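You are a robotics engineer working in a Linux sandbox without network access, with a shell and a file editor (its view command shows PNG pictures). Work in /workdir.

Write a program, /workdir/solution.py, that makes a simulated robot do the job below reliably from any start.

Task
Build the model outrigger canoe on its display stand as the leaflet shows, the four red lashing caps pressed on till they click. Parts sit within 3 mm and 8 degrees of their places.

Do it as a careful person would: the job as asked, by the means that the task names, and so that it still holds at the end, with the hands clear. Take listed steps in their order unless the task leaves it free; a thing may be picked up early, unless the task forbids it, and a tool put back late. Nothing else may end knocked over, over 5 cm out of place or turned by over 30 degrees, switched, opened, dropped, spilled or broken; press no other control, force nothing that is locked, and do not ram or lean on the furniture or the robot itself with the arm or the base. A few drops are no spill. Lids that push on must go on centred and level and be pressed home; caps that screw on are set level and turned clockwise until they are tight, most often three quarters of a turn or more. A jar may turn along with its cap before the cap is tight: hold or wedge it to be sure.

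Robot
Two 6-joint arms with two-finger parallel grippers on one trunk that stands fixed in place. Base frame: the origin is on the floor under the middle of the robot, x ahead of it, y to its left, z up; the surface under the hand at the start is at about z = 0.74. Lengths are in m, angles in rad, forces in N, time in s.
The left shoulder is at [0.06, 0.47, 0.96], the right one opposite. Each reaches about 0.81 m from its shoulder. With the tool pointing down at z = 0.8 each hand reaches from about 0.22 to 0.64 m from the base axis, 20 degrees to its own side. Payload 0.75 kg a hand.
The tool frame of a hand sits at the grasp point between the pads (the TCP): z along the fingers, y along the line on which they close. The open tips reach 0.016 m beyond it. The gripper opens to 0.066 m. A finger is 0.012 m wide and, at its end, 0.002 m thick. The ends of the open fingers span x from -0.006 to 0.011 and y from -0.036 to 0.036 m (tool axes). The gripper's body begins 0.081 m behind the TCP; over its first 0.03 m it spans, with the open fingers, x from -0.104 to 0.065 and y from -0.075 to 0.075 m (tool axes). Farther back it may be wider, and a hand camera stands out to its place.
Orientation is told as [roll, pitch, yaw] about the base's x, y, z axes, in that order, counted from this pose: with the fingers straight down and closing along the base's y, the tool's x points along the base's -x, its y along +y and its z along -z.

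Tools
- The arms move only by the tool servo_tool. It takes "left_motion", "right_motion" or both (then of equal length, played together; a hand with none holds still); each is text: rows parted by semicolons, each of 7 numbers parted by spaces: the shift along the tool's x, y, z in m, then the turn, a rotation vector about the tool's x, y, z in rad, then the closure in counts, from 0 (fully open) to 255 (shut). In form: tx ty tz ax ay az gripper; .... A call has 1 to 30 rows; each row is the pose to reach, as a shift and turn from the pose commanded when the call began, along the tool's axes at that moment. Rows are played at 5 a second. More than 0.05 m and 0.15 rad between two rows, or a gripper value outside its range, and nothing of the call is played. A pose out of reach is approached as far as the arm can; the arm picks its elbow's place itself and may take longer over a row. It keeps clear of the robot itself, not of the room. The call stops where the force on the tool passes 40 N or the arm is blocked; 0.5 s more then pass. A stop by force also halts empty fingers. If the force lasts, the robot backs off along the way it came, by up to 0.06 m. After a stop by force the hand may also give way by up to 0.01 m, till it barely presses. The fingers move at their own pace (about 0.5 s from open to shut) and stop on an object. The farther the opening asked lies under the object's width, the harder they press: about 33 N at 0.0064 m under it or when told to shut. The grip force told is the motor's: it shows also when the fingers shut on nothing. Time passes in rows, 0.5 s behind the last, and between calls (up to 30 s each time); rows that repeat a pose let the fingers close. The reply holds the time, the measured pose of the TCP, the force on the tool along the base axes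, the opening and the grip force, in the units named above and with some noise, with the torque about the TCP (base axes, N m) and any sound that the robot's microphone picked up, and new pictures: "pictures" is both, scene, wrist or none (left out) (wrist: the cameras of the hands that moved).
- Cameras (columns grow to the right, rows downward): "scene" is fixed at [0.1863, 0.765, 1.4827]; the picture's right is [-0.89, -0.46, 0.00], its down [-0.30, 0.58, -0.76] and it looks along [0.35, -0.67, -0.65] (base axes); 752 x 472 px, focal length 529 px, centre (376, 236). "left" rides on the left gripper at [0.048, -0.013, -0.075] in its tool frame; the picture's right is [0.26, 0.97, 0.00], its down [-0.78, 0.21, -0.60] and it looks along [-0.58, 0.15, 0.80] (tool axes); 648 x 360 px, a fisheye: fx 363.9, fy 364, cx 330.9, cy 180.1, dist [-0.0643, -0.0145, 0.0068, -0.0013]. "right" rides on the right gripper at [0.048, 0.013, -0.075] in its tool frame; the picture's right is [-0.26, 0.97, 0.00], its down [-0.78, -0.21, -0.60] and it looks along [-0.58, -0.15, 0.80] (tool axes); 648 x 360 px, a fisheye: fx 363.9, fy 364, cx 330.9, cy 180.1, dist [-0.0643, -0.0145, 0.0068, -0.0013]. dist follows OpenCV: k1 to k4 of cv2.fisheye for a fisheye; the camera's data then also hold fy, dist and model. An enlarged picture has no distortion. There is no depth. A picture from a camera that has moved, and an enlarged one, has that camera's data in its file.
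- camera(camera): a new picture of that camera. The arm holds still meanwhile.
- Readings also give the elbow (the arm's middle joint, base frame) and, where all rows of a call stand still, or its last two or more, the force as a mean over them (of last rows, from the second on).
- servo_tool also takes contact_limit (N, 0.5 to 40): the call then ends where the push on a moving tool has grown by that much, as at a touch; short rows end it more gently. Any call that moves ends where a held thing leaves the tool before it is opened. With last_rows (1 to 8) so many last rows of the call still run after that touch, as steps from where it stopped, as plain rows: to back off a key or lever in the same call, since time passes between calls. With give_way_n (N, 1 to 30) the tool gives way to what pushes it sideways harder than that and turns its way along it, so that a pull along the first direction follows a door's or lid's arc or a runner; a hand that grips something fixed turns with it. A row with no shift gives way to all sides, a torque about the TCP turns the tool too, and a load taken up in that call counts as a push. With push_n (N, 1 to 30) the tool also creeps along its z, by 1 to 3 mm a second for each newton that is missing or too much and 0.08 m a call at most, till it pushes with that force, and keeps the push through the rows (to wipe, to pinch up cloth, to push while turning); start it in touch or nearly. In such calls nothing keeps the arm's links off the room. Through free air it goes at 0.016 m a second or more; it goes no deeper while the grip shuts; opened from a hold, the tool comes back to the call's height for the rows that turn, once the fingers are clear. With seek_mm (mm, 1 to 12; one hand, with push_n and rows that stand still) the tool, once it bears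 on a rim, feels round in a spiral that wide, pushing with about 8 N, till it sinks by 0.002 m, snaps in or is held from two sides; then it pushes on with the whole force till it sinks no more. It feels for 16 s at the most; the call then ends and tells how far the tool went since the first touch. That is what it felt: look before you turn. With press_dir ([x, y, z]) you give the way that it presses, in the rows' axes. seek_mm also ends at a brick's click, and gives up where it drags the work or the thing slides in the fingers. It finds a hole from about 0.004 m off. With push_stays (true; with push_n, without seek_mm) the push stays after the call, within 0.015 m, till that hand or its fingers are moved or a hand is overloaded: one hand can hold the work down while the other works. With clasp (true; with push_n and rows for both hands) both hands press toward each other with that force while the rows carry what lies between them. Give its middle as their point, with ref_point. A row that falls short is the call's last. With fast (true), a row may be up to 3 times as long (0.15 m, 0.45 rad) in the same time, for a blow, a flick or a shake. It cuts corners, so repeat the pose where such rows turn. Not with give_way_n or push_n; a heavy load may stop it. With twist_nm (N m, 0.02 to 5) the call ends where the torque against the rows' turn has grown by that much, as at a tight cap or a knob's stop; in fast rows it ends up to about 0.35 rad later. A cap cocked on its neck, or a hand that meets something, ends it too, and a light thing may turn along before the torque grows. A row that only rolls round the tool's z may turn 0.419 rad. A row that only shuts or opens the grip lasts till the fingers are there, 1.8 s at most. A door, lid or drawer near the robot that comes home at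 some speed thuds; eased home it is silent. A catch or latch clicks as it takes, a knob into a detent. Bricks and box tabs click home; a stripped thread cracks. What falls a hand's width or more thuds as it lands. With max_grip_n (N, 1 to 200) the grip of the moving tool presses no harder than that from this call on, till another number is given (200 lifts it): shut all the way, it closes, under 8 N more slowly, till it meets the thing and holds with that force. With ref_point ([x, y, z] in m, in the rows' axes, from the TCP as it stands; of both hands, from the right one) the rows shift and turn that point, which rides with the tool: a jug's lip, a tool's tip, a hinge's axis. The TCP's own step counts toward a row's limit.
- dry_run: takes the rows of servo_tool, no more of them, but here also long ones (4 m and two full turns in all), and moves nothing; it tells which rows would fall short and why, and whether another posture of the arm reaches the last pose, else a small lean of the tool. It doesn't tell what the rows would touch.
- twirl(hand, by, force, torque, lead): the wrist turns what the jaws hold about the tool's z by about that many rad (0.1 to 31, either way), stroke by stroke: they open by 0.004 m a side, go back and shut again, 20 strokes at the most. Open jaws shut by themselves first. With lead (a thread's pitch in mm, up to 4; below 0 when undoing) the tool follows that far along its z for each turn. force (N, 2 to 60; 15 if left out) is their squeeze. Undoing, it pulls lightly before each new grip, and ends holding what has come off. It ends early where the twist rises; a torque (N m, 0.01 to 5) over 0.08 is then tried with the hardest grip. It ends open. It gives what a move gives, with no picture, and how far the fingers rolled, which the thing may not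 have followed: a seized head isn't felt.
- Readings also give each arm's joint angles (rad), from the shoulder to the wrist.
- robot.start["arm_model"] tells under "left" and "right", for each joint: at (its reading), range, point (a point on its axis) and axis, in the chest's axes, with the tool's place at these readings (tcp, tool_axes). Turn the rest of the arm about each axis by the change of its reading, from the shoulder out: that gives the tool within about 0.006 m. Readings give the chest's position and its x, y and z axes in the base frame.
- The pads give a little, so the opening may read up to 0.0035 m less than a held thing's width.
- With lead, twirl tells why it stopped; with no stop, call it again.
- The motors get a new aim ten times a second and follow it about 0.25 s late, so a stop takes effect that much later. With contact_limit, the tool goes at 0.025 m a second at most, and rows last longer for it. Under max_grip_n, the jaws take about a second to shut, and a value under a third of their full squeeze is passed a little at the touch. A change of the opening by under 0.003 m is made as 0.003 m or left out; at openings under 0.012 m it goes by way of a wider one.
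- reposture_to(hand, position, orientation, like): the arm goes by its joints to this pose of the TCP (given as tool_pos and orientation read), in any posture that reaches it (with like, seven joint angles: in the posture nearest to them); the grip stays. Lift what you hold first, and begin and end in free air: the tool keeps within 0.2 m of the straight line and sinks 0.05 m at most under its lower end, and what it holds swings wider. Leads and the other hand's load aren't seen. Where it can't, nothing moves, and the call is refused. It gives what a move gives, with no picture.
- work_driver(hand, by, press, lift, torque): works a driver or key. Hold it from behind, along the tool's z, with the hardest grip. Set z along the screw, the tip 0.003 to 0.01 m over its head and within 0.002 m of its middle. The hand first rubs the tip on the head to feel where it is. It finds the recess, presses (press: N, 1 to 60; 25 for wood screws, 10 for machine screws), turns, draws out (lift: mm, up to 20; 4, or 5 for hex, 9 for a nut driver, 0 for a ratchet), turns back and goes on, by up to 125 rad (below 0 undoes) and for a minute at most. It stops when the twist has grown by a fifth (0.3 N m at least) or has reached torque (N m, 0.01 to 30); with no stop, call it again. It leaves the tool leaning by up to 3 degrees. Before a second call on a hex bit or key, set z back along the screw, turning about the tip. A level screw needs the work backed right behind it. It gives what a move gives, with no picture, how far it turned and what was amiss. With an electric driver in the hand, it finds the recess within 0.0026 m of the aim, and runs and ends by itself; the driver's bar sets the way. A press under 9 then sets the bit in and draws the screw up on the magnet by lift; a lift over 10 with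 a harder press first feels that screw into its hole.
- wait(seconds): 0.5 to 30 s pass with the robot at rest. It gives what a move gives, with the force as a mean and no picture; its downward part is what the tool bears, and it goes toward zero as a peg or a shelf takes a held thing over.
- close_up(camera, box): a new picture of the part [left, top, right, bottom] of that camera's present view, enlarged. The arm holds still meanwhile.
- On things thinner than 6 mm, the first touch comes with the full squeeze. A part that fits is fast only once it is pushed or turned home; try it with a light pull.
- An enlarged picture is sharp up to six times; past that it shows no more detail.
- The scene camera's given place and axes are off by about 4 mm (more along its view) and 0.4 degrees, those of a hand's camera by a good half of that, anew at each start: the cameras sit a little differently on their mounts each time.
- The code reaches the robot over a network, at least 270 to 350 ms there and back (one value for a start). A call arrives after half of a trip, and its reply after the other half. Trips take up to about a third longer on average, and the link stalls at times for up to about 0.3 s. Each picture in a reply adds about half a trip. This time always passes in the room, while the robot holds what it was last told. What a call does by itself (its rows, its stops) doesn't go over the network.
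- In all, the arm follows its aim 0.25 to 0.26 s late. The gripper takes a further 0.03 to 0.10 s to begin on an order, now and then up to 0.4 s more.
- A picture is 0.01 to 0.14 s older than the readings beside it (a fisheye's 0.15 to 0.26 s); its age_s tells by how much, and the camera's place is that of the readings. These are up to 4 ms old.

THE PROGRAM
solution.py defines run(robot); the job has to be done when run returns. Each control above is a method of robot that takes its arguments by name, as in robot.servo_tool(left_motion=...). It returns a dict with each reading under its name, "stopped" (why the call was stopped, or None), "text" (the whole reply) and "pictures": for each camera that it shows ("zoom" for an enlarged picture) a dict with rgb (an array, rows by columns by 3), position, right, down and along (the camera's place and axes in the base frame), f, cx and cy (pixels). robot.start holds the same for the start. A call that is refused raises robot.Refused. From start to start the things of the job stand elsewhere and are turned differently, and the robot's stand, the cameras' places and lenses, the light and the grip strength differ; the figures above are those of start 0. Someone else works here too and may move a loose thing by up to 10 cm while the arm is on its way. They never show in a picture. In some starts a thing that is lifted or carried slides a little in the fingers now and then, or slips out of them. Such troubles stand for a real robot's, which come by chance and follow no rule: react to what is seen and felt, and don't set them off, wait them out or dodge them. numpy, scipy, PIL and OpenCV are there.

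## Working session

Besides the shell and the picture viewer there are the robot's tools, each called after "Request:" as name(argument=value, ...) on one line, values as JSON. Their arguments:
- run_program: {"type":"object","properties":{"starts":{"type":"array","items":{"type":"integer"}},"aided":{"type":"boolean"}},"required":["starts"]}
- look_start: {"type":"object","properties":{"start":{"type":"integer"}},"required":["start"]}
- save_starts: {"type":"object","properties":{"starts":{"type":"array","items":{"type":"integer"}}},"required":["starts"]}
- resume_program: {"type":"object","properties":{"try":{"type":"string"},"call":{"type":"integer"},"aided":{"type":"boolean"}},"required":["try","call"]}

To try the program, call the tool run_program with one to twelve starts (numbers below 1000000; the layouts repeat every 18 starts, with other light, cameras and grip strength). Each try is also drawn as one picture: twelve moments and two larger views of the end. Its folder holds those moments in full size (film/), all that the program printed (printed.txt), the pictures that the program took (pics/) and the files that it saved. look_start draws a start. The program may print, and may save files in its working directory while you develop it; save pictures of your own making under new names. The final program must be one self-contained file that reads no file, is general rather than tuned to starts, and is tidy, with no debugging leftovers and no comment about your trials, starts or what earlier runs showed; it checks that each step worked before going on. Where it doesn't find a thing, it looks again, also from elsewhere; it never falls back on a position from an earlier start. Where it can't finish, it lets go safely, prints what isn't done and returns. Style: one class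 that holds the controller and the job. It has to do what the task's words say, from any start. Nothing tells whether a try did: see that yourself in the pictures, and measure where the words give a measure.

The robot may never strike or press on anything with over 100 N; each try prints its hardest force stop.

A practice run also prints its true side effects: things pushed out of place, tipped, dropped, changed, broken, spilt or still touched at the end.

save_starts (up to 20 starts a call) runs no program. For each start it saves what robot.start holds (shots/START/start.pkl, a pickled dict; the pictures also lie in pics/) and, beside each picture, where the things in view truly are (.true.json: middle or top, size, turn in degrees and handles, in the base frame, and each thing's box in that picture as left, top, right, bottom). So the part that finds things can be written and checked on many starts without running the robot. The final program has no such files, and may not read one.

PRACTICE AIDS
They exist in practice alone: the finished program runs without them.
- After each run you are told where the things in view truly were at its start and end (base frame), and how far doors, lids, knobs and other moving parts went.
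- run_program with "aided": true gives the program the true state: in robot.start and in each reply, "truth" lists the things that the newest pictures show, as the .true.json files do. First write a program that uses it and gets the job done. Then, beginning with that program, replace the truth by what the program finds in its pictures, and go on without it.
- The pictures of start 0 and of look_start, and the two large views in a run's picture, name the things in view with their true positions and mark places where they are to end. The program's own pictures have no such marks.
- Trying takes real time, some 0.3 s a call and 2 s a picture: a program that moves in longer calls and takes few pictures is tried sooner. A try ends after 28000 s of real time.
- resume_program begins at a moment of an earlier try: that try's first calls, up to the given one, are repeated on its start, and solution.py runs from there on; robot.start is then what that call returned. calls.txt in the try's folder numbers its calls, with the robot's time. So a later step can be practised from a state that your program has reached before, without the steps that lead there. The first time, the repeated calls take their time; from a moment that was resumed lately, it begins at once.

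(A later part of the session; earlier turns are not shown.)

Request:
run_program(starts=[89,91,75,74,78,80,87,99])

```text
start 89: the program ran to its end; ended at 2158 s after 1154 calls; force stops 0; side effects: none; picture: runs/050_start89/film.png
truly, at the start (base frame, m): canoe display stand middle [0.536, 0.084, 0.758], turned -95.0 degrees; canoe hull middle [0.312, 0.164, 0.769], turned -94.0 degrees; outrigger float middle [0.397, 0.128, 0.769], turned -91.0 degrees; outrigger boom middle [0.556, -0.21, 0.749], turned -83.0 degrees; outrigger boom middle [0.638, -0.336, 0.749], turned 47.0 degrees; canoe seat middle [0.628, -0.117, 0.751], turned -170.0 degrees; canoe seat middle [0.374, -0.229, 0.751], turned -59.0 degrees; canoe seat middle [0.396, -0.428, 0.751], turned 171.0 degrees; bamboo platform middle [0.508, -0.436, 0.751], turned 81.0 degrees; tiki figure middle [0.644, 0.429, 0.764], turned -146.0 degrees; little drum middle [0.507, 0.282, 0.755], turned -80.0 degrees; carved prow middle [0.293, 0.427, 0.746], turned -124.0 degrees; tall stern post middle [0.46, 0.462, 0.791], turned -90.0 degrees; paddle middle [0.385, 0.45, 0.799], turned -90.0 degrees; paddle middle [0.385, 0.37, 0.799], turned -90.0 degrees; large beige sail middle [0.56, 0.443, 0.873], turned -90.0 degrees
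truly, at the end (base frame, m): canoe display stand middle [0.397, 0.028, 0.758], turned -92.0 degrees; canoe hull middle [0.452, 0.027, 0.791], turned 87.0 degrees; outrigger float middle [0.336, 0.03, 0.791], turned -93.0 degrees; outrigger boom middle [0.39, -0.056, 0.811], turned -92.0 degrees; outrigger boom middle [0.398, 0.113, 0.811], turned -92.0 degrees; canoe seat middle [0.454, 0.073, 0.799], turned -93.0 degrees; canoe seat middle [0.449, -0.019, 0.799], turned -93.0 degrees; canoe seat middle [0.452, 0.027, 0.799], turned 87.0 degrees; bamboo platform middle [0.394, 0.028, 0.821], turned -92.0 degrees; tiki figure middle [0.395, 0.064, 0.845], turned -91.0 degrees; little drum middle [0.393, -0.008, 0.836], turned 145.0 degrees; carved prow middle [0.462, 0.233, 0.809], turned -93.0 degrees; tall stern post middle [0.443, -0.165, 0.833], turned -93.0 degrees; paddle middle [0.393, 0.155, 0.809], turned 89.0 degrees; paddle middle [0.387, -0.1, 0.809], turned -92.0 degrees; large beige sail middle [0.456, 0.107, 0.915], turned -93.0 degrees
The canoe is built.
not done [] cpu 283 real 2732 ['369580']

start 91: the program ran to its end; ended at 2620 s after 1535 calls; force stops 0; side effects: none; picture: runs/050_start91/film.png
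truly, at the start (base frame, m): canoe display stand middle [0.642, 0.091, 0.758], turned -95.0 degrees; canoe hull middle [0.408, 0.067, 0.769], turned -93.0 degrees; outrigger float middle [0.484, 0.117, 0.769], turned -95.0 degrees; outrigger boom middle [0.711, -0.241, 0.749], turned -73.0 degrees; outrigger boom middle [0.448, -0.477, 0.749], turned 56.0 degrees; canoe seat middle [0.527, -0.167, 0.751], turned -110.0 degrees; canoe seat middle [0.441, -0.214, 0.751], turned -1.0 degrees; canoe seat middle [0.424, -0.309, 0.751], turned -173.0 degrees; bamboo platform middle [0.662, -0.444, 0.749], turned 148.0 degrees; tiki figure middle [0.604, 0.391, 0.764], turned 85.0 degrees; little drum middle [0.403, 0.512, 0.755], turned 40.0 degrees; carved prow middle [0.563, 0.315, 0.763], turned -90.0 degrees; tall stern post middle [0.56, 0.462, 0.791], turned -90.0 degrees; paddle middle [0.485, 0.45, 0.799], turned -90.0 degrees; paddle middle [0.485, 0.37, 0.799], turned -90.0 degrees; large beige sail middle [0.66, 0.443, 0.873], turned -90.0 degrees
truly, at the end (base frame, m): canoe display stand middle [0.448, 0.005, 0.758], turned -86.0 degrees; canoe hull middle [0.501, 0.009, 0.791], turned -85.0 degrees; outrigger float middle [0.386, 0.001, 0.791], turned -85.0 degrees; outrigger boom middle [0.437, 0.09, 0.811], turned 94.0 degrees; outrigger boom middle [0.451, -0.08, 0.811], turned -86.0 degrees; canoe seat middle [0.505, -0.036, 0.799], turned 95.0 degrees; canoe seat middle [0.501, 0.009, 0.799], turned 95.0 degrees; canoe seat middle [0.497, 0.055, 0.799], turned 95.0 degrees; bamboo platform middle [0.444, 0.005, 0.821], turned -86.0 degrees; tiki figure middle [0.441, 0.041, 0.845], turned -86.0 degrees; little drum middle [0.446, -0.03, 0.836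], turned 29.0 degrees; carved prow middle [0.484, 0.214, 0.809], turned -85.0 degrees; tall stern post middle [0.517, -0.183, 0.833], turned -85.0 degrees; paddle middle [0.433, 0.132, 0.809], turned 93.0 degrees; paddle middle [0.452, -0.123, 0.809], turned -86.0 degrees; large beige sail middle [0.494, 0.089, 0.915], turned -85.0 degrees
At 852 s: the cap is not where it was
At 1303 s: the tiki does not sit right
At 2176 s: the small_sail did not go in
At 2303 s: the small_sail did not go in
At 2435 s: the small_sail did not go in
The canoe is built.
not done [] cpu 360 real 3596 ['413428']

start 75: the program ran to its end; ended at 2200 s after 1153 calls; force stops 0; side effects: none; picture: runs/050_start75/film.png
truly, at the start (base frame, m): canoe display stand middle [0.577, 0.109, 0.758], turned -98.0 degrees; canoe hull middle [0.368, 0.1, 0.769], turned -90.0 degrees; outrigger float middle [0.432, 0.1, 0.769], turned -86.0 degrees; outrigger boom middle [0.534, -0.158, 0.749], turned -98.0 degrees; outrigger boom middle [0.657, -0.235, 0.749], turned -84.0 degrees; canoe seat middle [0.38, -0.253, 0.751], turned -76.0 degrees; canoe seat middle [0.395, -0.439, 0.751], turned 6.0 degrees; canoe seat middle [0.682, -0.152, 0.751], turned 67.0 degrees; bamboo platform middle [0.614, -0.37, 0.753], turned 33.0 degrees; tiki figure middle [0.38, 0.562, 0.764], turned -90.0 degrees; little drum middle [0.305, 0.268, 0.755], turned 92.0 degrees; carved prow middle [0.551, 0.402, 0.746], turned -114.0 degrees; tall stern post middle [0.51, 0.512, 0.791], turned -90.0 degrees; paddle middle [0.435, 0.5, 0.799], turned -90.0 degrees; paddle middle [0.435, 0.42, 0.799], turned -90.0 degrees; large beige sail middle [0.61, 0.493, 0.873], turned -90.0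 degrees
truly, at the end (base frame, m): canoe display stand middle [0.382, 0.037, 0.758], turned -87.0 degrees; canoe hull middle [0.435, 0.04, 0.791], turned -88.0 degrees; outrigger float middle [0.321, 0.035, 0.792], turned -88.0 degrees; outrigger boom middle [0.381, -0.047, 0.811], turned 93.0 degrees; outrigger boom middle [0.375, 0.122, 0.811], turned 92.0 degrees; canoe seat middle [0.437, -0.006, 0.799], turned -88.0 degrees; canoe seat middle [0.435, 0.04, 0.799], turned -88.0 degrees; canoe seat middle [0.433, 0.086, 0.799], turned 92.0 degrees; bamboo platform middle [0.378, 0.038, 0.821], turned 92.0 degrees; tiki figure middle [0.377, 0.073, 0.845], turned -87.0 degrees; little drum middle [0.38, 0.002, 0.836], turned -129.0 degrees; carved prow middle [0.427, 0.246, 0.809], turned -88.0 degrees; tall stern post middle [0.442, -0.152, 0.833], turned -88.0 degrees; paddle middle [0.371, 0.164, 0.809], turned 93.0 degrees; paddle middle [0.383, -0.092, 0.809], turned 92.0 degrees; large beige sail middle [0.432, 0.12, 0.915], turned -88.0 degrees
The canoe is built.
not done [] cpu 280 real 2676 ['419220']

start 74: the program ran to its end; ended at 2147 s after 1169 calls; force stops 1, the hardest at 40 N; side effects: none; picture: runs/050_start74/film.png
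truly, at the start (base frame, m): canoe display stand middle [0.567, 0.05, 0.758], turned -90.0 degrees; canoe hull middle [0.359, 0.063, 0.769], turned 91.0 degrees; outrigger float middle [0.431, 0.082, 0.769], turned -90.0 degrees; outrigger boom middle [0.575, -0.213, 0.749], turned -83.0 degrees; outrigger boom middle [0.559, -0.259, 0.749], turned -94.0 degrees; canoe seat middle [0.693, -0.2, 0.751], turned -146.0 degrees; canoe seat middle [0.385, -0.295, 0.751], turned 6.0 degrees; canoe seat middle [0.577, -0.156, 0.751], turned 123.0 degrees; bamboo platform middle [0.519, -0.486, 0.749], turned 25.0 degrees; tiki figure middle [0.596, 0.23, 0.764], turned -164.0 degrees; little drum middle [0.684, 0.31, 0.755], turned -43.0 degrees; carved prow middle [0.336, 0.328, 0.746], turned -85.0 degrees; tall stern post middle [0.51, 0.462, 0.791], turned -90.0 degrees; paddle middle [0.435, 0.45, 0.799], turned -90.0 degrees; paddle middle [0.435, 0.37, 0.799], turned -90.0 degrees; large beige sail middle [0.61, 0.443, 0.873], turned -90.0 degrees
truly, at the end (base frame, m): canoe display stand middle [0.384, 0.026, 0.758], turned -92.0 degrees; canoe hull middle [0.438, 0.024, 0.791], turned 88.0 degrees; outrigger float middle [0.323, 0.028, 0.791], turned -92.0 degrees; outrigger boom middle [0.383, 0.111, 0.811], turned 88.0 degrees; outrigger boom middle [0.378, -0.059, 0.811], turned 87.0 degrees; canoe seat middle [0.723, -0.106, 0.751], turned -149.0 degrees; canoe seat middle [0.436, -0.022, 0.799], turned -93.0 degrees; canoe seat middle [0.438, 0.024, 0.799], turned -92.0 degrees; bamboo platform middle [0.38, 0.026, 0.821], turned -92.0 degrees; tiki figure middle [0.381, 0.061, 0.845], turned -89.0 degrees; little drum middle [0.379, -0.01, 0.836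], turned -105.0 degrees; carved prow middle [0.446, 0.23, 0.809], turned -92.0 degrees; tall stern post middle [0.431, -0.169, 0.833], turned -92.0 degrees; paddle middle [0.375, -0.103, 0.809], turned -91.0 degrees; paddle middle [0.383, 0.156, 0.809], turned -93.0 degrees; large beige sail middle [0.442, 0.104, 0.915], turned -92.0 degrees
At 239 s: the right hand was stopped: stopped in row 5 (right hand): the force on the tool passed its limit at 40 N (the readings are from after the stop); the commanded pose is now the measured one
At 506 s: the seat is not where it was
At 530 s: no way to take the seat
At 530 s: no way to take the seat
At 530 s: no way to take the seat
At 530 s: no way to take the seat
At 530 s: no way to take the seat
At 530 s: no way to take the seat
At 530 s: no way to take the seat
At 2017 s: no way to take the seat
At 2017 s: no way to take the seat
At 2017 s: no way to take the seat
At 2017 s: no way to take the seat
At 2017 s: no way to take the seat
At 2017 s: no way to take the seat
At 2017 s: no way to take the seat
At 2017 s: no way to take the seat
At 2080 s: no way to take the seat
At 2080 s: no way to take the seat
At 2080 s: no way to take the seat
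At 2080 s: no way to take the seat
At 2080 s: no way to take the seat
At 2080 s: no way to take the seat
At 2080 s: no way to take the seat
At 2080 s: no way to take the seat
Not done: seat
not done [5] cpu 284 real 2586 ['429744']

start 78: the program ran to its end; ended at 2205 s after 1235 calls; force stops 0; side effects: none; picture: runs/050_start78/film.png
truly, at the start (base frame, m): canoe display stand middle [0.491, 0.002, 0.758], turned -89.0 degrees; canoe hull middle [0.278, -0.104, 0.769], turned -91.0 degrees; outrigger float middle [0.34, 0.006, 0.769], turned -92.0 degrees; outrigger boom middle [0.438, -0.253, 0.749], turned 92.0 degrees; outrigger boom middle [0.551, -0.314, 0.749], turned -71.0 degrees; canoe seat middle [0.407, -0.204, 0.751], turned 64.0 degrees; canoe seat middle [0.308, -0.369, 0.751], turned -78.0 degrees; canoe seat middle [0.309, -0.438, 0.751], turned 90.0 degrees; bamboo platform middle [0.557, -0.461, 0.754], turned -93.0 degrees; tiki figure middle [0.431, 0.226, 0.764], turned -106.0 degrees; little drum middle [0.56, 0.305, 0.755], turned -178.0 degrees; carved prow middle [0.396, 0.52, 0.746], turned 170.0 degrees; tall stern post middle [0.41, 0.412, 0.791], turned -90.0 degrees; paddle middle [0.335, 0.4, 0.799], turned -90.0 degrees; paddle middle [0.335, 0.32, 0.799], turned -90.0 degrees; large beige sail middle [0.51, 0.393, 0.873], turned -90.0 degrees
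truly, at the end (base frame, m): canoe display stand middle [0.391, -0.012, 0.758], turned -89.0 degrees; canoe hull middle [0.445, -0.011, 0.791], turned 91.0 degrees; outrigger float middle [0.329, -0.013, 0.791], turned -89.0 degrees; outrigger boom middle [0.385, 0.073, 0.811], turned 91.0 degrees; outrigger boom middle [0.389, -0.097, 0.811], turned 91.0 degrees; canoe seat middle [0.445, -0.057, 0.799], turned 91.0 degrees; canoe seat middle [0.445, -0.011, 0.799], turned -89.0 degrees; canoe seat middle [0.444, 0.035, 0.799], turned 91.0 degrees; bamboo platform middle [0.387, -0.012, 0.821], turned -89.0 degrees; tiki figure middle [0.387, 0.024, 0.845], turned -88.0 degrees; little drum middle [0.388, -0.048, 0.836], turned 107.0 degrees; carved prow middle [0.442, 0.195, 0.809], turned -89.0 degrees; tall stern post middle [0.449, -0.203, 0.833], turned -89.0 degrees; paddle middle [0.382, 0.116, 0.809], turned 91.0 degrees; paddle middle [0.388, -0.141, 0.809], turned 92.0 degrees; large beige sail middle [0.444, 0.069, 0.915], turned -89.0 degrees
At 682 s: the boom is fast in its joints
At 1060 s: the cap is not where it was
At 1324 s: the tiki does not sit right
The canoe is built.
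not done [] cpu 259 real 2621 ['403196']

start 80: the program ran to its end; ended at 2192 s after 1258 calls; force stops 0; side effects: none; picture: runs/050_start80/film.png
truly, at the start (base frame, m): canoe display stand middle [0.568, 0.0, 0.758], turned -90.0 degrees; canoe hull middle [0.356, 0.025, 0.769], turned -90.0 degrees; outrigger float middle [0.43, 0.036, 0.769], turned -83.0 degrees; outrigger boom middle [0.602, -0.275, 0.749], turned -5.0 degrees; outrigger boom middle [0.662, -0.245, 0.749], turned -16.0 degrees; canoe seat middle [0.499, -0.295, 0.751], turned -34.0 degrees; canoe seat middle [0.433, -0.291, 0.751], turned -6.0 degrees; canoe seat middle [0.53, -0.211, 0.751], turned 155.0 degrees; bamboo platform middle [0.574, -0.472, 0.751], turned 67.0 degrees; tiki figure middle [0.411, 0.247, 0.764], turned 98.0 degrees; little drum middle [0.645, 0.224, 0.755], turned 86.0 degrees; carved prow middle [0.555, 0.184, 0.746], turned -5.0 degrees; tall stern post middle [0.51, 0.412, 0.791], turned -90.0 degrees; paddle middle [0.435, 0.4, 0.799], turned -90.0 degrees; paddle middle [0.435, 0.32, 0.799], turned -90.0 degrees; large beige sail middle [0.61, 0.393, 0.873], turned -90.0 degrees
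truly, at the end (base frame, m): canoe display stand middle [0.397, -0.01, 0.758], turned -88.0 degrees; canoe hull middle [0.45, -0.009, 0.791], turned -88.0 degrees; outrigger float middle [0.335, -0.013, 0.791], turned -88.0 degrees; outrigger boom middle [0.396, -0.096, 0.811], turned -88.0 degrees; outrigger boom middle [0.39, 0.074, 0.811], turned -88.0 degrees; canoe seat middle [0.448, 0.037, 0.799], turned -88.0 degrees; canoe seat middle [0.451, -0.008, 0.799], turned -88.0 degrees; canoe seat middle [0.452, -0.054, 0.799], turned -88.0 degrees; bamboo platform middle [0.393, -0.011, 0.821], turned -88.0 degrees; tiki figure middle [0.391, 0.025, 0.845], turned -87.0 degrees; little drum middle [0.394, -0.046, 0.836], turned 14.0 degrees; carved prow middle [0.442, 0.197, 0.809], turned -88.0 degrees; tall stern post middle [0.458, -0.201, 0.833], turned -88.0 degrees; paddle middle [0.397, -0.135, 0.809], turned -90.0 degrees; paddle middle [0.386, 0.117, 0.809], turned -90.0 degrees; large beige sail middle [0.447, 0.072, 0.915], turned -88.0 degrees
At 763 s: the cap is not where it was
The canoe is built.
not done [] cpu 264 real 2744 ['389832']

start 87: the program ran to its end; ended at 2298 s after 1252 calls; force stops 0; side effects: none; picture: runs/050_start87/film.png
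truly, at the start (base frame, m): canoe display stand middle [0.511, -0.008, 0.758], turned -91.0 degrees; canoe hull middle [0.303, -0.005, 0.769], turned 98.0 degrees; outrigger float middle [0.386, 0.0, 0.769], turned -90.0 degrees; outrigger boom middle [0.51, -0.221, 0.749], turned -88.0 degrees; outrigger boom middle [0.384, -0.52, 0.749], turned -92.0 degrees; canoe seat middle [0.653, -0.223, 0.751], turned 81.0 degrees; canoe seat middle [0.315, -0.338, 0.751], turned 176.0 degrees; canoe seat middle [0.309, -0.272, 0.751], turned 40.0 degrees; bamboo platform middle [0.579, -0.491, 0.749], turned -127.0 degrees; tiki figure middle [0.397, 0.438, 0.764], turned 91.0 degrees; little drum middle [0.676, 0.353, 0.755], turned 53.0 degrees; carved prow middle [0.655, 0.081, 0.746], turned -145.0 degrees; tall stern post middle [0.46, 0.412, 0.791], turned -90.0 degrees; paddle middle [0.385, 0.4, 0.799], turned -90.0 degrees; paddle middle [0.385, 0.32, 0.799], turned -90.0 degrees; large beige sail middle [0.56, 0.393, 0.873], turned -90.0 degrees
truly, at the end (base frame, m): canoe display stand middle [0.396, 0.014, 0.758], turned -88.0 degrees; canoe hull middle [0.451, 0.017, 0.791], turned 93.0 degrees; outrigger float middle [0.335, 0.012, 0.791], turned -87.0 degrees; outrigger boom middle [0.389, 0.1, 0.811], turned -87.0 degrees; outrigger boom middle [0.397, -0.07, 0.811], turned -87.0 degrees; canoe seat middle [0.449, 0.063, 0.799], turned 93.0 degrees; canoe seat middle [0.451, 0.017, 0.799], turned 93.0 degrees; canoe seat middle [0.454, -0.029, 0.799], turned -87.0 degrees; bamboo platform middle [0.393, 0.015, 0.821], turned -87.0 degrees; tiki figure middle [0.391, 0.05, 0.845], turned -90.0 degrees; little drum middle [0.394, -0.021, 0.836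], turned -23.0 degrees; carved prow middle [0.44, 0.223, 0.809], turned -87.0 degrees; tall stern post middle [0.462, -0.175, 0.833], turned -87.0 degrees; paddle middle [0.395, -0.114, 0.809], turned -88.0 degrees; paddle middle [0.384, 0.142, 0.809], turned 93.0 degrees; large beige sail middle [0.447, 0.097, 0.915], turned -87.0 degrees
At 1192 s: the platform does not sit right
At 1368 s: the tiki does not sit right
At 1596 s: the prow has been drawn nearer
The canoe is built.
not done [] cpu 288 real 2780 ['411380']

start 99: the program ran to its end; ended at 2517 s after 1440 calls; force stops 0; side effects: none; picture: runs/050_start99/film.png
truly, at the start (base frame, m): canoe display stand middle [0.633, 0.111, 0.758], turned -96.0 degrees; canoe hull middle [0.413, 0.052, 0.769], turned -90.0 degrees; outrigger float middle [0.475, 0.074, 0.769], turned -86.0 degrees; outrigger boom middle [0.674, -0.139, 0.749], turned -123.0 degrees; outrigger boom middle [0.566, -0.241, 0.749], turned 73.0 degrees; canoe seat middle [0.546, -0.096, 0.751], turned -88.0 degrees; canoe seat middle [0.552, -0.168, 0.751], turned 102.0 degrees; canoe seat middle [0.527, -0.364, 0.751], turned 102.0 degrees; bamboo platform middle [0.666, -0.415, 0.754], turned -124.0 degrees; tiki figure middle [0.606, 0.417, 0.764], turned -107.0 degrees; little drum middle [0.435, 0.518, 0.755], turned 29.0 degrees; carved prow middle [0.424, 0.334, 0.746], turned 166.0 degrees; tall stern post middle [0.56, 0.462, 0.791], turned -90.0 degrees; paddle middle [0.485, 0.45, 0.799], turned -90.0 degrees; paddle middle [0.485, 0.37, 0.799], turned -90.0 degrees; large beige sail middle [0.66, 0.443, 0.873], turned -90.0 degrees
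truly, at the end (base frame, m): canoe display stand middle [0.446, 0.014, 0.758], turned -88.0 degrees; canoe hull middle [0.5, 0.017, 0.791], turned -87.0 degrees; outrigger float middle [0.384, 0.011, 0.791], turned -87.0 degrees; outrigger boom middle [0.437, 0.098, 0.811], turned 93.0 degrees; outrigger boom middle [0.447, -0.071, 0.811], turned 93.0 degrees; canoe seat middle [0.503, -0.029, 0.799], turned -86.0 degrees; canoe seat middle [0.5, 0.017, 0.799], turned -87.0 degrees; canoe seat middle [0.498, 0.063, 0.799], turned 93.0 degrees; bamboo platform middle [0.442, 0.013, 0.821], turned -87.0 degrees; tiki figure middle [0.441, 0.049, 0.845], turned -86.0 degrees; little drum middle [0.445, -0.023, 0.836], turned 4.0 degrees; carved prow middle [0.488, 0.222, 0.809], turned -87.0 degrees; tall stern post middle [0.512, -0.176, 0.833], turned -87.0 degrees; paddle middle [0.435, 0.142, 0.809], turned -89.0 degrees; paddle middle [0.445, -0.114, 0.809], turned -89.0 degrees; large beige sail middle [0.495, 0.097, 0.915], turned -87.0 degrees
At 2103 s: the small_sail did not go in
At 2216 s: the small_sail did not go in
At 2333 s: the small_sail did not go in
The canoe is built.
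not done [] cpu 332 real 3302 ['420740']
```

```bash
cd /workdir; awk '/----- 5 seat/{p=1} p' runs/050_start74/log.txt | head -24 | cut -c1-150; grep -n "!!" runs/050_start74/log.txt | cut -c1-200; sed -n 75,158p src/geo.py
```

```text
[277 496s] ----- 5 seat
[277 496s] plan 2.56 right [ 0.   0.  16.5] [ 0.743  0.    -0.669] None
[280 506s]   sighted seat [0.074]
[281 506s]   REGAIN seat [0.11] [0.11] [-0.  0.  0.  0.  0.  0.]
[281 506s] SETBACK Setback('the seat is not where it was')
[281 506s] examine [ 701. -203.  748.] ['seat']
[285 520s]   try seat [0.848 0.86  0.859]
[286 520s] confirm right seat [np.float64(0.67)] [ 733. -112.  751.]
[289 530s] recheck seat True True
[289 530s] SETBACK Setback('no way to take the seat')
[289 530s] SETBACK Setback('no way to take the seat')
[289 530s] SETBACK Setback('no way to take the seat')
[289 530s] SETBACK Setback('no way to take the seat')
[289 530s] SETBACK Setback('no way to take the seat')
[289 530s] SETBACK Setback('no way to take the seat')
[289 530s] SETBACK Setback('no way to take the seat')
[289 530s] ----- 6 boom
[289 530s] plan 0.09 right [0. 0. 6.] [ 0.    -0.208 -0.978] None
[291 542s]   sighted boom [0.793]
[293 544s]   sighted boom [0.778 0.787 0.848]
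[298 551s] grip boom right 13.8 14.2
[304 566s]   REGAIN boom [0.77 0.77] [0.77 0.78] [  0.3  -0.2   0.4 -14.7  -2.   -8.1]
[306 566s]   insp [0.77 0.8  0.74] [0.77 0.79 0.77] rel [ 2.8 -1.6 35.6 -0.6  0.6 -0.2]
[310 572s]   insp [0.77 0.82 0.7 ] [0.76 0.77 0.74] rel [-0.4  0.5 22.8  0.   0.  -0. ]
93:   !! 139 servo_tool {'stopped in row 5 (right hand)': 'the force on the tool passed its limit at 40 N (the readings are from after the stop); the commanded pose is now the measured one', 'stopped'
244:   !! 440 servo_tool {'heard': 'snap'}
250:   !! 445 servo_tool {'heard': 'snap'}
283:   !! 528 servo_tool {'heard': 'snap'}
290:   !! 534 servo_tool {'heard': 'snap'}


def between(A, B, share):
    d = untwist(inverse(A) @ B)
    return A @ twist(d * share)


def angle(A, B):
    """The angle by which the frames A and B are turned against each other."""
    return math.acos(min(1, max(-1, ((A[:3, :3] * B[:3, :3]).sum() - 1) / 2)))


def heading(T):
    return math.atan2(T[1, 0], T[0, 0])


def spread(shift, turn):
    """The covariance of a twist from its standard deviations (mm, rad)."""
    return np.diag(np.r_[np.broadcast_to(shift, 3) * MM, np.broadcast_to(turn, 3)] ** 2)


# ------------------------------------------------------------------ the arms

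HANDS = ("left", "right")
OTHER = {"left": "right", "right": "left"}
SIDE = {"left": 1, "right": -1}
SHOULDER = {hand: np.array([0.06, 0.47 * SIDE[hand], 0.96]) for hand in HANDS}
UPPER_ARM, FOREARM, HAND = np.array([0.06, 0, 0.3]), 0.3, 0.2
JOINT_RANGE = np.array([[-2.0, -1.7, 0.47, -2.9, 0.22, -2.98], [2.0, 1.19, 3.0, 2.9, 2.16, 2.98]])
# With the elbow bent less than this, the joints' friction can read as a collision.
STRETCHED = 0.92


def links(hand, q):
    """The frames of the six joints, and last that of the tool."""
    s = -SIDE[hand]
    steps = ((Z * s, SHOULDER[hand]), (Y, 0 * Z), (Y, UPPER_ARM), (Z * s, Z * FOREARM), (Y, 0 * Z), (Z * s, 0 * Z))
    frames = [np.eye(4)]
    for (axis, offset), turn in zip(steps, q):
        frames.append(frames[-1] @ frame(rotation(axis * turn), offset))
    return np.array(frames[1:] + [frames[-1] @ frame(p=Z * HAND)])


def tool_at(hand, q):
    return links(hand, q)[-1]


def jacobian(hand, q):
    """The tool's twist, in its own frame, per turn of each joint."""
    *joints, tool = links(hand, q)
    back, s = inverse(tool), -SIDE[hand]
    return np.array([adjoint(back @ T)[:, k] * sign for T, k, sign in zip(joints, (5, 4, 4, 5, 4, 5), (s, 1, 1, s, 1, s))]).T


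def joints_for(hand, T):
    """The joint angles, elbow up, that put the tool at T (one pose or many) or stretch the arm toward it."""
    x, y, z = np.moveaxis(T[..., :3, 3] - T[..., :3, 2] * HAND - SHOULDER[hand], -1, 0)
    upper, out, s = norm(UPPER_ARM), np.hypot(x, y), -SIDE[hand]
    far = np.minimum(np.hypot(out, z) + 1e-9, upper + FOREARM - 1e-6)
    yaw, slope = np.arctan2(y, x), np.arctan2(out, z)
    lift = slope - np.arccos(np.minimum((upper**2 + far**2 - FOREARM**2) / (2 * upper * far), 1)) - math.atan2(UPPER_ARM[0], UPPER_ARM[2])
    pitch = slope + np.arccos(np.maximum((FOREARM**2 + far**2 - upper**2) / (2 * FOREARM * far), -1))
    rx, ry, rz = np.moveaxis(T[..., :3, :3], (-2, -1), (0, 1))
    rx, ry = np.cos(yaw) * rx + np.sin(yaw) * ry, np.cos(yaw) * ry - np.sin(yaw) * rx
    rx, rz = np.cos(pitch) * rx - np.sin(pitch) * rz, np.sin(pitch) * rx + np.cos(pitch) * rz
    bend = np.arccos(np.clip(rz[2], -1, 1))
    return np.stack([s * yaw, lift, pitch - lift, s * np.arctan2(ry[2], rx[2]), bend, s * np.arctan2(rz[1], -rz[0])], -1)


def leeway(q):
    """How far the nearest joint is from the end of its usable range."""
    return np.minimum(q - JOINT_RANGE[0], JOINT_RANGE[1] - q).min(-1)


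def legs(a, b):
    """The waypoints of a move from a to b in which a stretched arm's shoulder and elbow never turn against each other."""
    way, path = b - a, []
    if min(a[2], b[2]) > STRETCHED or way[1] * way[2] > -1e-6:
        return [b]
    ends = np.linspace(a, b, int(abs(way[1]) / 0.08) + 2)
    for p, q in zip(ends, ends[1:]):
        upper_corner = np.where((np.arange(6) == 1) == (way[1] < 0), q, p)
        path += [upper_corner, q] if min(p[2], q[2]) < STRETCHED else [q]
    return path
```

```bash
cd /workdir; awk '/----- 20/{p=1} p' runs/050_start91/log.txt | grep -v "review\|sighted" | cut -c1-130 | head -120
```

```text
[1095 1984s] ----- 20 small_sail
[1095 1984s] plan 5.96 left [ 0.  0. 37.] [ 0.612  0.612 -0.5  ] handover
[1102 2004s] grip small_sail left 9.6 10.1
[1108 2022s]   REGAIN small_sail [0.73 0.71] [0.73 0.73] [ -0.4  -0.4  -0.6  -6.3  -7.6 -45.3]
[1117 2039s] grip small_sail right 6.1 6.7
[1121 2049s] plan 2.53 right [  0.   0. 137.] [-0.407  0.    -0.914] None
[1126 2066s]   REGAIN small_sail [0.4  0.71] [0.4  0.69] [ -0.2  -0.8  -6.1 -18.4  57.   42.2]
[1128 2066s]   insp [0.14 0.86] [0.7  0.12] rel [-7.4 -7.  24.2 -1.9  3.6  2.2]
[1132 2072s]   REGAIN small_sail [0.39 0.67] [0.49 0.66] [  2.2   1.4  -0.9   2.1   8.2 -25.4]
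[1134 2072s]   insp [0.33 0.83] [0.66 0.3 ] rel [ 1.4  1.3 37.1  0.2  0.4 -1.1]
[1138 2079s]   REGAIN small_sail [0.44 0.65] [0.46 0.65] [ 0.1  0.4 -1.8  8.6  0.7  5.9]
[1140 2079s]   insp [0.19 0.83] [0.65 0.29] rel [ 1.5 -0.7 27.4  0.  -0.2  0.6]
[1144 2089s]   REGAIN small_sail [0.46 0.51] [0.39 0.71] [ 0.3  0.3 -1.5  2.8  1.8 -2.6]
[1146 2089s]   insp [0.19 0.82] [0.67 0.29] rel [ 0.5 -2.2 27.2 -0.5 -0.   0.3]
[1150 2098s]   REGAIN small_sail [0.45 0.51] [0.49 0.72] [ -3.3  -0.5  12.    1.  -76.   65.2]
[1152 2098s]   insp [ nan 0.79] [0.6 0.8] rel [ 6.2 -0.4 54.1  0.3 -4.   3.7]
[1156 2106s]   insp [ nan 0.84] [0.66 0.77] rel [-1.5 -2.5 17.9 -0.8  0.5 -0.3]
[1159 2112s]   trimmed 3 [-0.1 -0.3  0.   0.  -0.9  0.5] 8.8
[1162 2113s]   insp [ nan 0.87] [0.68 0.77] rel [-0.2 -0.5 15.9 -0.9  0.  -1. ]
[1162 2113s]   down 10.5 [ 0.8  0.9 15.8 -0.5  0.  -0.8] 15.9
[1164 2113s]   insp [ nan 0.86] [0.69 0.78] rel [-0.4 -0.8 16.  -1.3  0.7 -0.9]
[1166 2113s]   insp [ nan 0.86] [0.69 0.78] rel [-1.  -1.8 16.4 -1.6  0.4 -1.1]
[1171 2122s]   REGAIN small_sail [0.49 0.7 ] [0.55 0.72] [ -1.4  -0.5  -0.3  -2.5 -11.9  19.9]
[1173 2122s]   insp [nan 0.7] [0.66 0.8 ] rel [ 0.5 -1.3 34.4 -0.1 -0.7  1.2]
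[1176 2126s]   insp [ nan 0.65] [0.71 0.8 ] rel [-0.  -2.1 35.4 -0.2 -0.5  1.2]
[1180 2130s]   insp [ nan 0.79] [0.66 0.79] rel [-0.  -0.7 16.9 -0.2  0.   0. ]
[1181 2133s]   trimmed 1 [-0.5  0.   0.   0.2 -0.1 -0.6] 4.5
[1184 2134s]   insp [ nan 0.87] [0.7  0.79] rel [ 0.1  2.1 16.7  0.3 -0.1  0.6]
[1184 2134s]   down 10.5 [-0.5  1.9 16.8  0.3  0.   0.7] 16.7
[1186 2134s]   insp [ nan 0.86] [0.69 0.78] rel [-0.2  1.8 16.9  0.   0.   0.9]
[1188 2134s]   insp [ nan 0.87] [0.69 0.79] rel [-0.5  1.3 17.1 -0.1 -0.3  0.8]
[1193 2143s]   REGAIN small_sail [0.46 0.73] [0.5  0.76] [-1.1 -0.9  0.1 15.2 -9.6 10. ]
[1195 2143s]   insp [ nan 0.73] [0.68 0.8 ] rel [ 2.9 -2.2 34.5  0.4 -0.9  0.6]
[1198 2148s]   insp [nan 0.7] [0.69 0.81] rel [ 2.1 -2.7 36.1  0.4 -0.7  0.6]
[1202 2152s]   insp [ nan 0.86] [0.7 0.8] rel [-0.4  0.  19.7  0.   0.   0.1]
[1204 2156s]   trimmed 2 [ 0.5  0.6  0.   0.4 -0.5  0.2] 6.7
[1207 2157s]   insp [ nan 0.87] [0.66 0.78] rel [-0.2  0.4 17.  -0.2 -0.6 -0.4]
[1207 2157s]   down 10.5 [-0.9  0.8 16.6 -0.2  0.  -0.3] 17.0
[1210 2161s]   insp [ nan 0.87] [0.66 0.79] rel [ 0.1  0.9 16.9  0.3 -0.3 -0.1]
[1210 2161s]   wiggle 1 [-2.   1.4 16.3  0.4  0.3 -0. ] 16.9
[1213 2166s]   insp [ nan 0.87] [0.64 0.79] rel [ 0.9 -0.  16.8  0.1 -0.4 -0.2]
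[1213 2166s]   wiggle 1.8 [-1.2  0.6 16.3  0.2  0.2 -0.1] 16.8
[1216 2170s]   insp [ nan 0.87] [0.64 0.8 ] rel [ 1.   0.3 16.8  0.1 -0.6  0.1]
[1216 2170s]   wiggle 2.6 [-1.1  0.7 16.1  0.2  0.1  0.2] 16.8
[1218 2170s]   insp [ nan 0.86] [0.66 0.79] rel [ 0.6 -0.4 17.2 -0.1 -0.4  2. ]
[1220 2170s]   insp [ nan 0.87] [0.68 0.78] rel [ 0.3 -0.9 17.5 -0.2 -0.2  2.6]
[1221 2176s] SETBACK Setback('the small_sail did not go in')
[1221 2176s] recheck hull
[1224 2179s]   insp [0.8  0.56] [0.79 0.6 ] rel [-0.  -1.2 -0.2 -1.3  0.2  0.1]
[1224 2179s] plan 5.75 right [  0.   0. 137.] [-0.407  0.    -0.914] None
[1228 2186s]   REGAIN small_sail [0.58 0.78] [0.56 0.78] [ -0.7  -0.1  -0.8  25.9 -22.  -16.6]
[1230 2186s]   insp [ nan 0.85] [0.69 0.74] rel [-0.5  4.4 39.9  0.6 -0.9 -1.1]
[1233 2193s]   insp [ nan 0.87] [0.68 0.85] rel [-1.1  6.2 41.8  1.2 -0.7 -0.9]
[1237 2197s]   insp [ nan 0.87] [0.65 0.84] rel [-0.9 -0.1 18.1 -0.   0.1 -0.2]
[1243 2207s]   trimmed 6 [-0.5 -0.4  0.   0.  -0.4  0.2] 5.5
[1246 2208s]   insp [ nan 0.87] [0.63 0.84] rel [-1.5  0.9 17.1 -0.2  0.  -0.6]
[1246 2208s]   down 10.5 [-0.6  1.2 16.2 -0.2  0.2 -0.4] 17.1
[1249 2212s]   insp [ nan 0.87] [0.64 0.84] rel [-0.8  0.2 16.9  0.1 -0.  -0.4]
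[1249 2212s]   wiggle 1 [-0.9  1.  16.4  0.2  0.2 -0.3] 16.9
[1252 2217s]   insp [ nan 0.87] [0.64 0.83] rel [-0.5  0.7 16.8  0.  -0.2 -0.1]
[1252 2217s]   wiggle 1.8 [-0.8  1.6 16.3  0.2  0.2  0. ] 16.8
[1255 2221s]   insp [ nan 0.87] [0.63 0.83] rel [ 0.9  1.4 16.6  0.2 -0.4 -0.1]
[1255 2221s]   wiggle 2.6 [-0.5  2.4 16.4  0.4  0.2 -0. ] 16.6
[1257 2221s]   insp [ nan 0.87] [0.66 0.82] rel [-0.6 -0.4 17.2 -0.6  0.1 -0.6]
[1259 2221s]   insp [ nan 0.87] [0.67 0.84] rel [-1.6 -1.3 18.  -0.7  0.2 -0.9]
[1264 2231s]   REGAIN small_sail [0.54 0.75] [0.42 0.78] [  1.4   0.4  -1.6  20.1 -12.7   8.5]
[1266 2231s]   insp [ nan 0.86] [0.64 0.79] rel [ 5.4  1.1 30.7  0.4 -1.1  0.3]
[1269 2236s]   insp [ nan 0.87] [0.66 0.79] rel [ 5.2  0.2 31.9  0.1 -0.9  0.2]
[1273 2240s]   insp [ nan 0.87] [0.65 0.78] rel [-0.2 -1.4 17.6 -0.4  0.1 -0.1]
[1274 2243s]   trimmed 1 [ 0.2 -0.9  0.   0.2 -0.4 -0.3] 7.3
[1277 2244s]   insp [ nan 0.87] [0.68 0.78] rel [-1.3 -0.3 16.6 -0.4  0.4  0.1]
[1277 2244s]   down 10.5 [-0.4  1.  16.5 -0.1  0.2  0.2] 16.6
[1280 2248s]   insp [ nan 0.87] [0.66 0.79] rel [-1.  -0.2 16.4  0.   0.6 -0.3]
[1280 2248s]   wiggle 1 [-0.8  1.4 16.5  0.3  0.2 -0.1] 16.4
[1283 2252s]   insp [ nan 0.86] [0.67 0.79] rel [-1.  -0.2 16.4 -0.   0.8 -0.5]
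[1283 2252s]   wiggle 1.8 [-0.4  1.  16.6  0.2  0.2 -0.2] 16.4
[1286 2257s]   insp [ nan 0.86] [0.68 0.79] rel [-2.4  0.7 16.4 -0.   0.9 -0.4]
[1286 2257s]   wiggle 2.6 [-1.1  2.3 16.6  0.3  0.2 -0.1] 16.4
[1288 2257s]   insp [ nan 0.86] [0.67 0.79] rel [-3.  -0.6 16.8 -0.4  1.2  1.1]
[1290 2257s]   insp [ nan 0.86] [0.7 0.8] rel [-3.4 -1.5 17.3 -0.7  1.4  1.2]
[1295 2265s]   REGAIN small_sail [0.56 0.78] [0.56 0.77] [ -0.5   0.   -0.6  25.5 -21.2 -18.4]
[1297 2265s]   insp [ nan 0.85] [0.65 0.8 ] rel [ 1.   4.  35.3  1.  -1.2 -1.5]
[1300 2270s]   insp [ nan 0.87] [0.68 0.8 ] rel [ 0.1  3.7 37.3  1.  -1.1 -1.5]
[1304 2274s]   insp [ nan 0.86] [0.67 0.78] rel [-0.5  0.  17.2 -0.4  0.1 -0.4]
[1309 2282s]   trimmed 5 [-0.4  0.7  0.   0.3 -0.3  0.1] 3.9
[1312 2283s]   insp [ nan 0.87] [0.66 0.79] rel [-0.1 -0.8 17.  -0.2 -0.1 -0.2]
[1312 2283s]   down 10.5 [ 0.3  1.2 16.7 -0.1 -0.  -0.1] 17.0
[1315 2288s]   insp [ nan 0.87] [0.66 0.8 ] rel [-0.1 -0.5 16.7  0.1  0.1 -0.4]
[1315 2288s]   wiggle 1 [-0.6  1.7 16.7  0.4  0.2 -0.2] 16.7
[1318 2292s]   insp [ nan 0.87] [0.63 0.78] rel [-0.3 -0.4 16.6  0.1  0.2 -0.3]
[1318 2292s]   wiggle 1.8 [-0.3  1.9 16.6  0.5  0.2 -0.1] 16.6
[1321 2297s]   insp [ nan 0.87] [0.64 0.79] rel [-0.5 -1.1 16.7 -0.1  0.2 -0.2]
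[1321 2297s]   wiggle 2.6 [-0.8  1.3 16.6  0.2  0.2 -0.1] 16.7
[1323 2297s]   insp [ nan 0.87] [0.67 0.8 ] rel [-1.5 -2.2 16.8 -0.5  1.1  1.1]
[1325 2297s]   insp [ nan 0.87] [0.68 0.8 ] rel [-1.9 -3.2 17.3 -0.7  1.2  1.6]
[1326 2303s] SETBACK Setback('the small_sail did not go in')
[1326 2303s] recheck hull
[1329 2306s]   insp [0.76 0.63] [0.79 0.56] rel [-0.5 -1.4 -0.4 -1.8  0.1  0.5]
[1329 2306s] plan 8.86 right [  0.   0. 137.] [-0.407  0.    -0.914] None
[1333 2314s]   REGAIN small_sail [0.57 0.74] [0.54 0.75] [ -1.8  -0.2  -0.5  24.2 -13.8 -16.5]
[1335 2314s]   insp [ nan 0.86] [0.68 0.81] rel [-1.5  2.7 33.7 -0.3 -0.5 -1.3]
[1338 2321s]   insp [ nan 0.87] [0.67 0.64] rel [-1.3  3.1 33.1 -0.1 -0.6 -1.1]
[1342 2325s]   insp [ nan 0.86] [0.66 0.77] rel [ 0.8 -1.8 17.9 -0.2 -0.1 -0.1]
[1343 2328s]   trimmed 1 [ 0.2  0.7  0.   0.3 -0.3 -0.2] 5.9
[1346 2329s]   insp [ nan 0.86] [0.7  0.76] rel [ 0.6 -0.1 16.  -0.3 -0.   0.1]
[1346 2329s]   down 10.5 [ 0.8  0.5 15.2 -0.2 -0.1  0.1] 16.0
[1349 2334s]   insp [ nan 0.86] [0.69 0.77] rel [ 0.2 -0.3 15.9  0.1  0.3 -0.2]
[1349 2334s]   wiggle 1 [-0.1  0.3 14.8  0.2  0.2 -0.2] 15.9
[1352 2338s]   insp [ nan 0.85] [0.69 0.77] rel [-0.7  0.3 15.9  0.1  0.2 -0.1]
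[1352 2338s]   wiggle 1.8 [-0.9  0.8 15.   0.2  0.1 -0. ] 15.9
[1355 2342s]   insp [ nan 0.85] [0.68 0.75] rel [-1.3  1.  15.8  0.1  0.5  0.1]
[1355 2342s]   wiggle 2.6 [-0.8  1.3 15.   0.2  0.2  0.1] 15.8
[1357 2342s]   insp [ nan 0.84] [0.71 0.78] rel [-1.7 -0.5 16.5 -0.4  0.7  1.3]
[1359 2342s]   insp [ nan 0.84] [0.72 0.77] rel [-2.1 -1.8 17.1 -0.8  0.8  1.6]
[1364 2351s]   REGAIN small_sail [0.55 0.79] [0.57 0.8 ] [ -0.4  -0.   -1.1  14.4 -16.5 -28.2]
[1366 2351s]   insp [ nan 0.85] [0.67 0.78] rel [ 1.7  0.2 32.3  0.3 -1.  -2. ]
[1369 2357s]   insp [ nan 0.86] [0.68 0.81] rel [ 1.3  1.7 33.   0.8 -0.8 -1.7]
[1373 2361s]   insp [ nan 0.87] [0.67 0.8 ] rel [-0.  -1.2 18.2 -0.2 -0.3  0.2]
[1377 2368s]   trimmed 4 [-0.4 -0.   0.   0.7 -0.1 -0.3] 6.4
[1380 2369s]   insp [ nan 0.87] [0.64 0.81] rel [-1.   0.5 16.4 -0.2 -0.4  0.2]
```

```bash
cd /workdir; ls; wc -l src/*; df -h . | tail -1
```

```text
dev
pics
runs
shots
solution.py
src
start0
v
      0 src/__pycache__
     73 src/body.py
    487 src/core.py
    442 src/fit.py
    127 src/forms.py
    158 src/geo.py
    627 src/hands.py
      7 src/head.txt
    331 src/job.py
    118 src/kit.py
    246 src/seek.py
    141 src/shapes.py
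    286 src/sight.py
   3043 total
/dev/vda        252G   22G   60G  27% /wc: src/__pycache__: Is a directory
```

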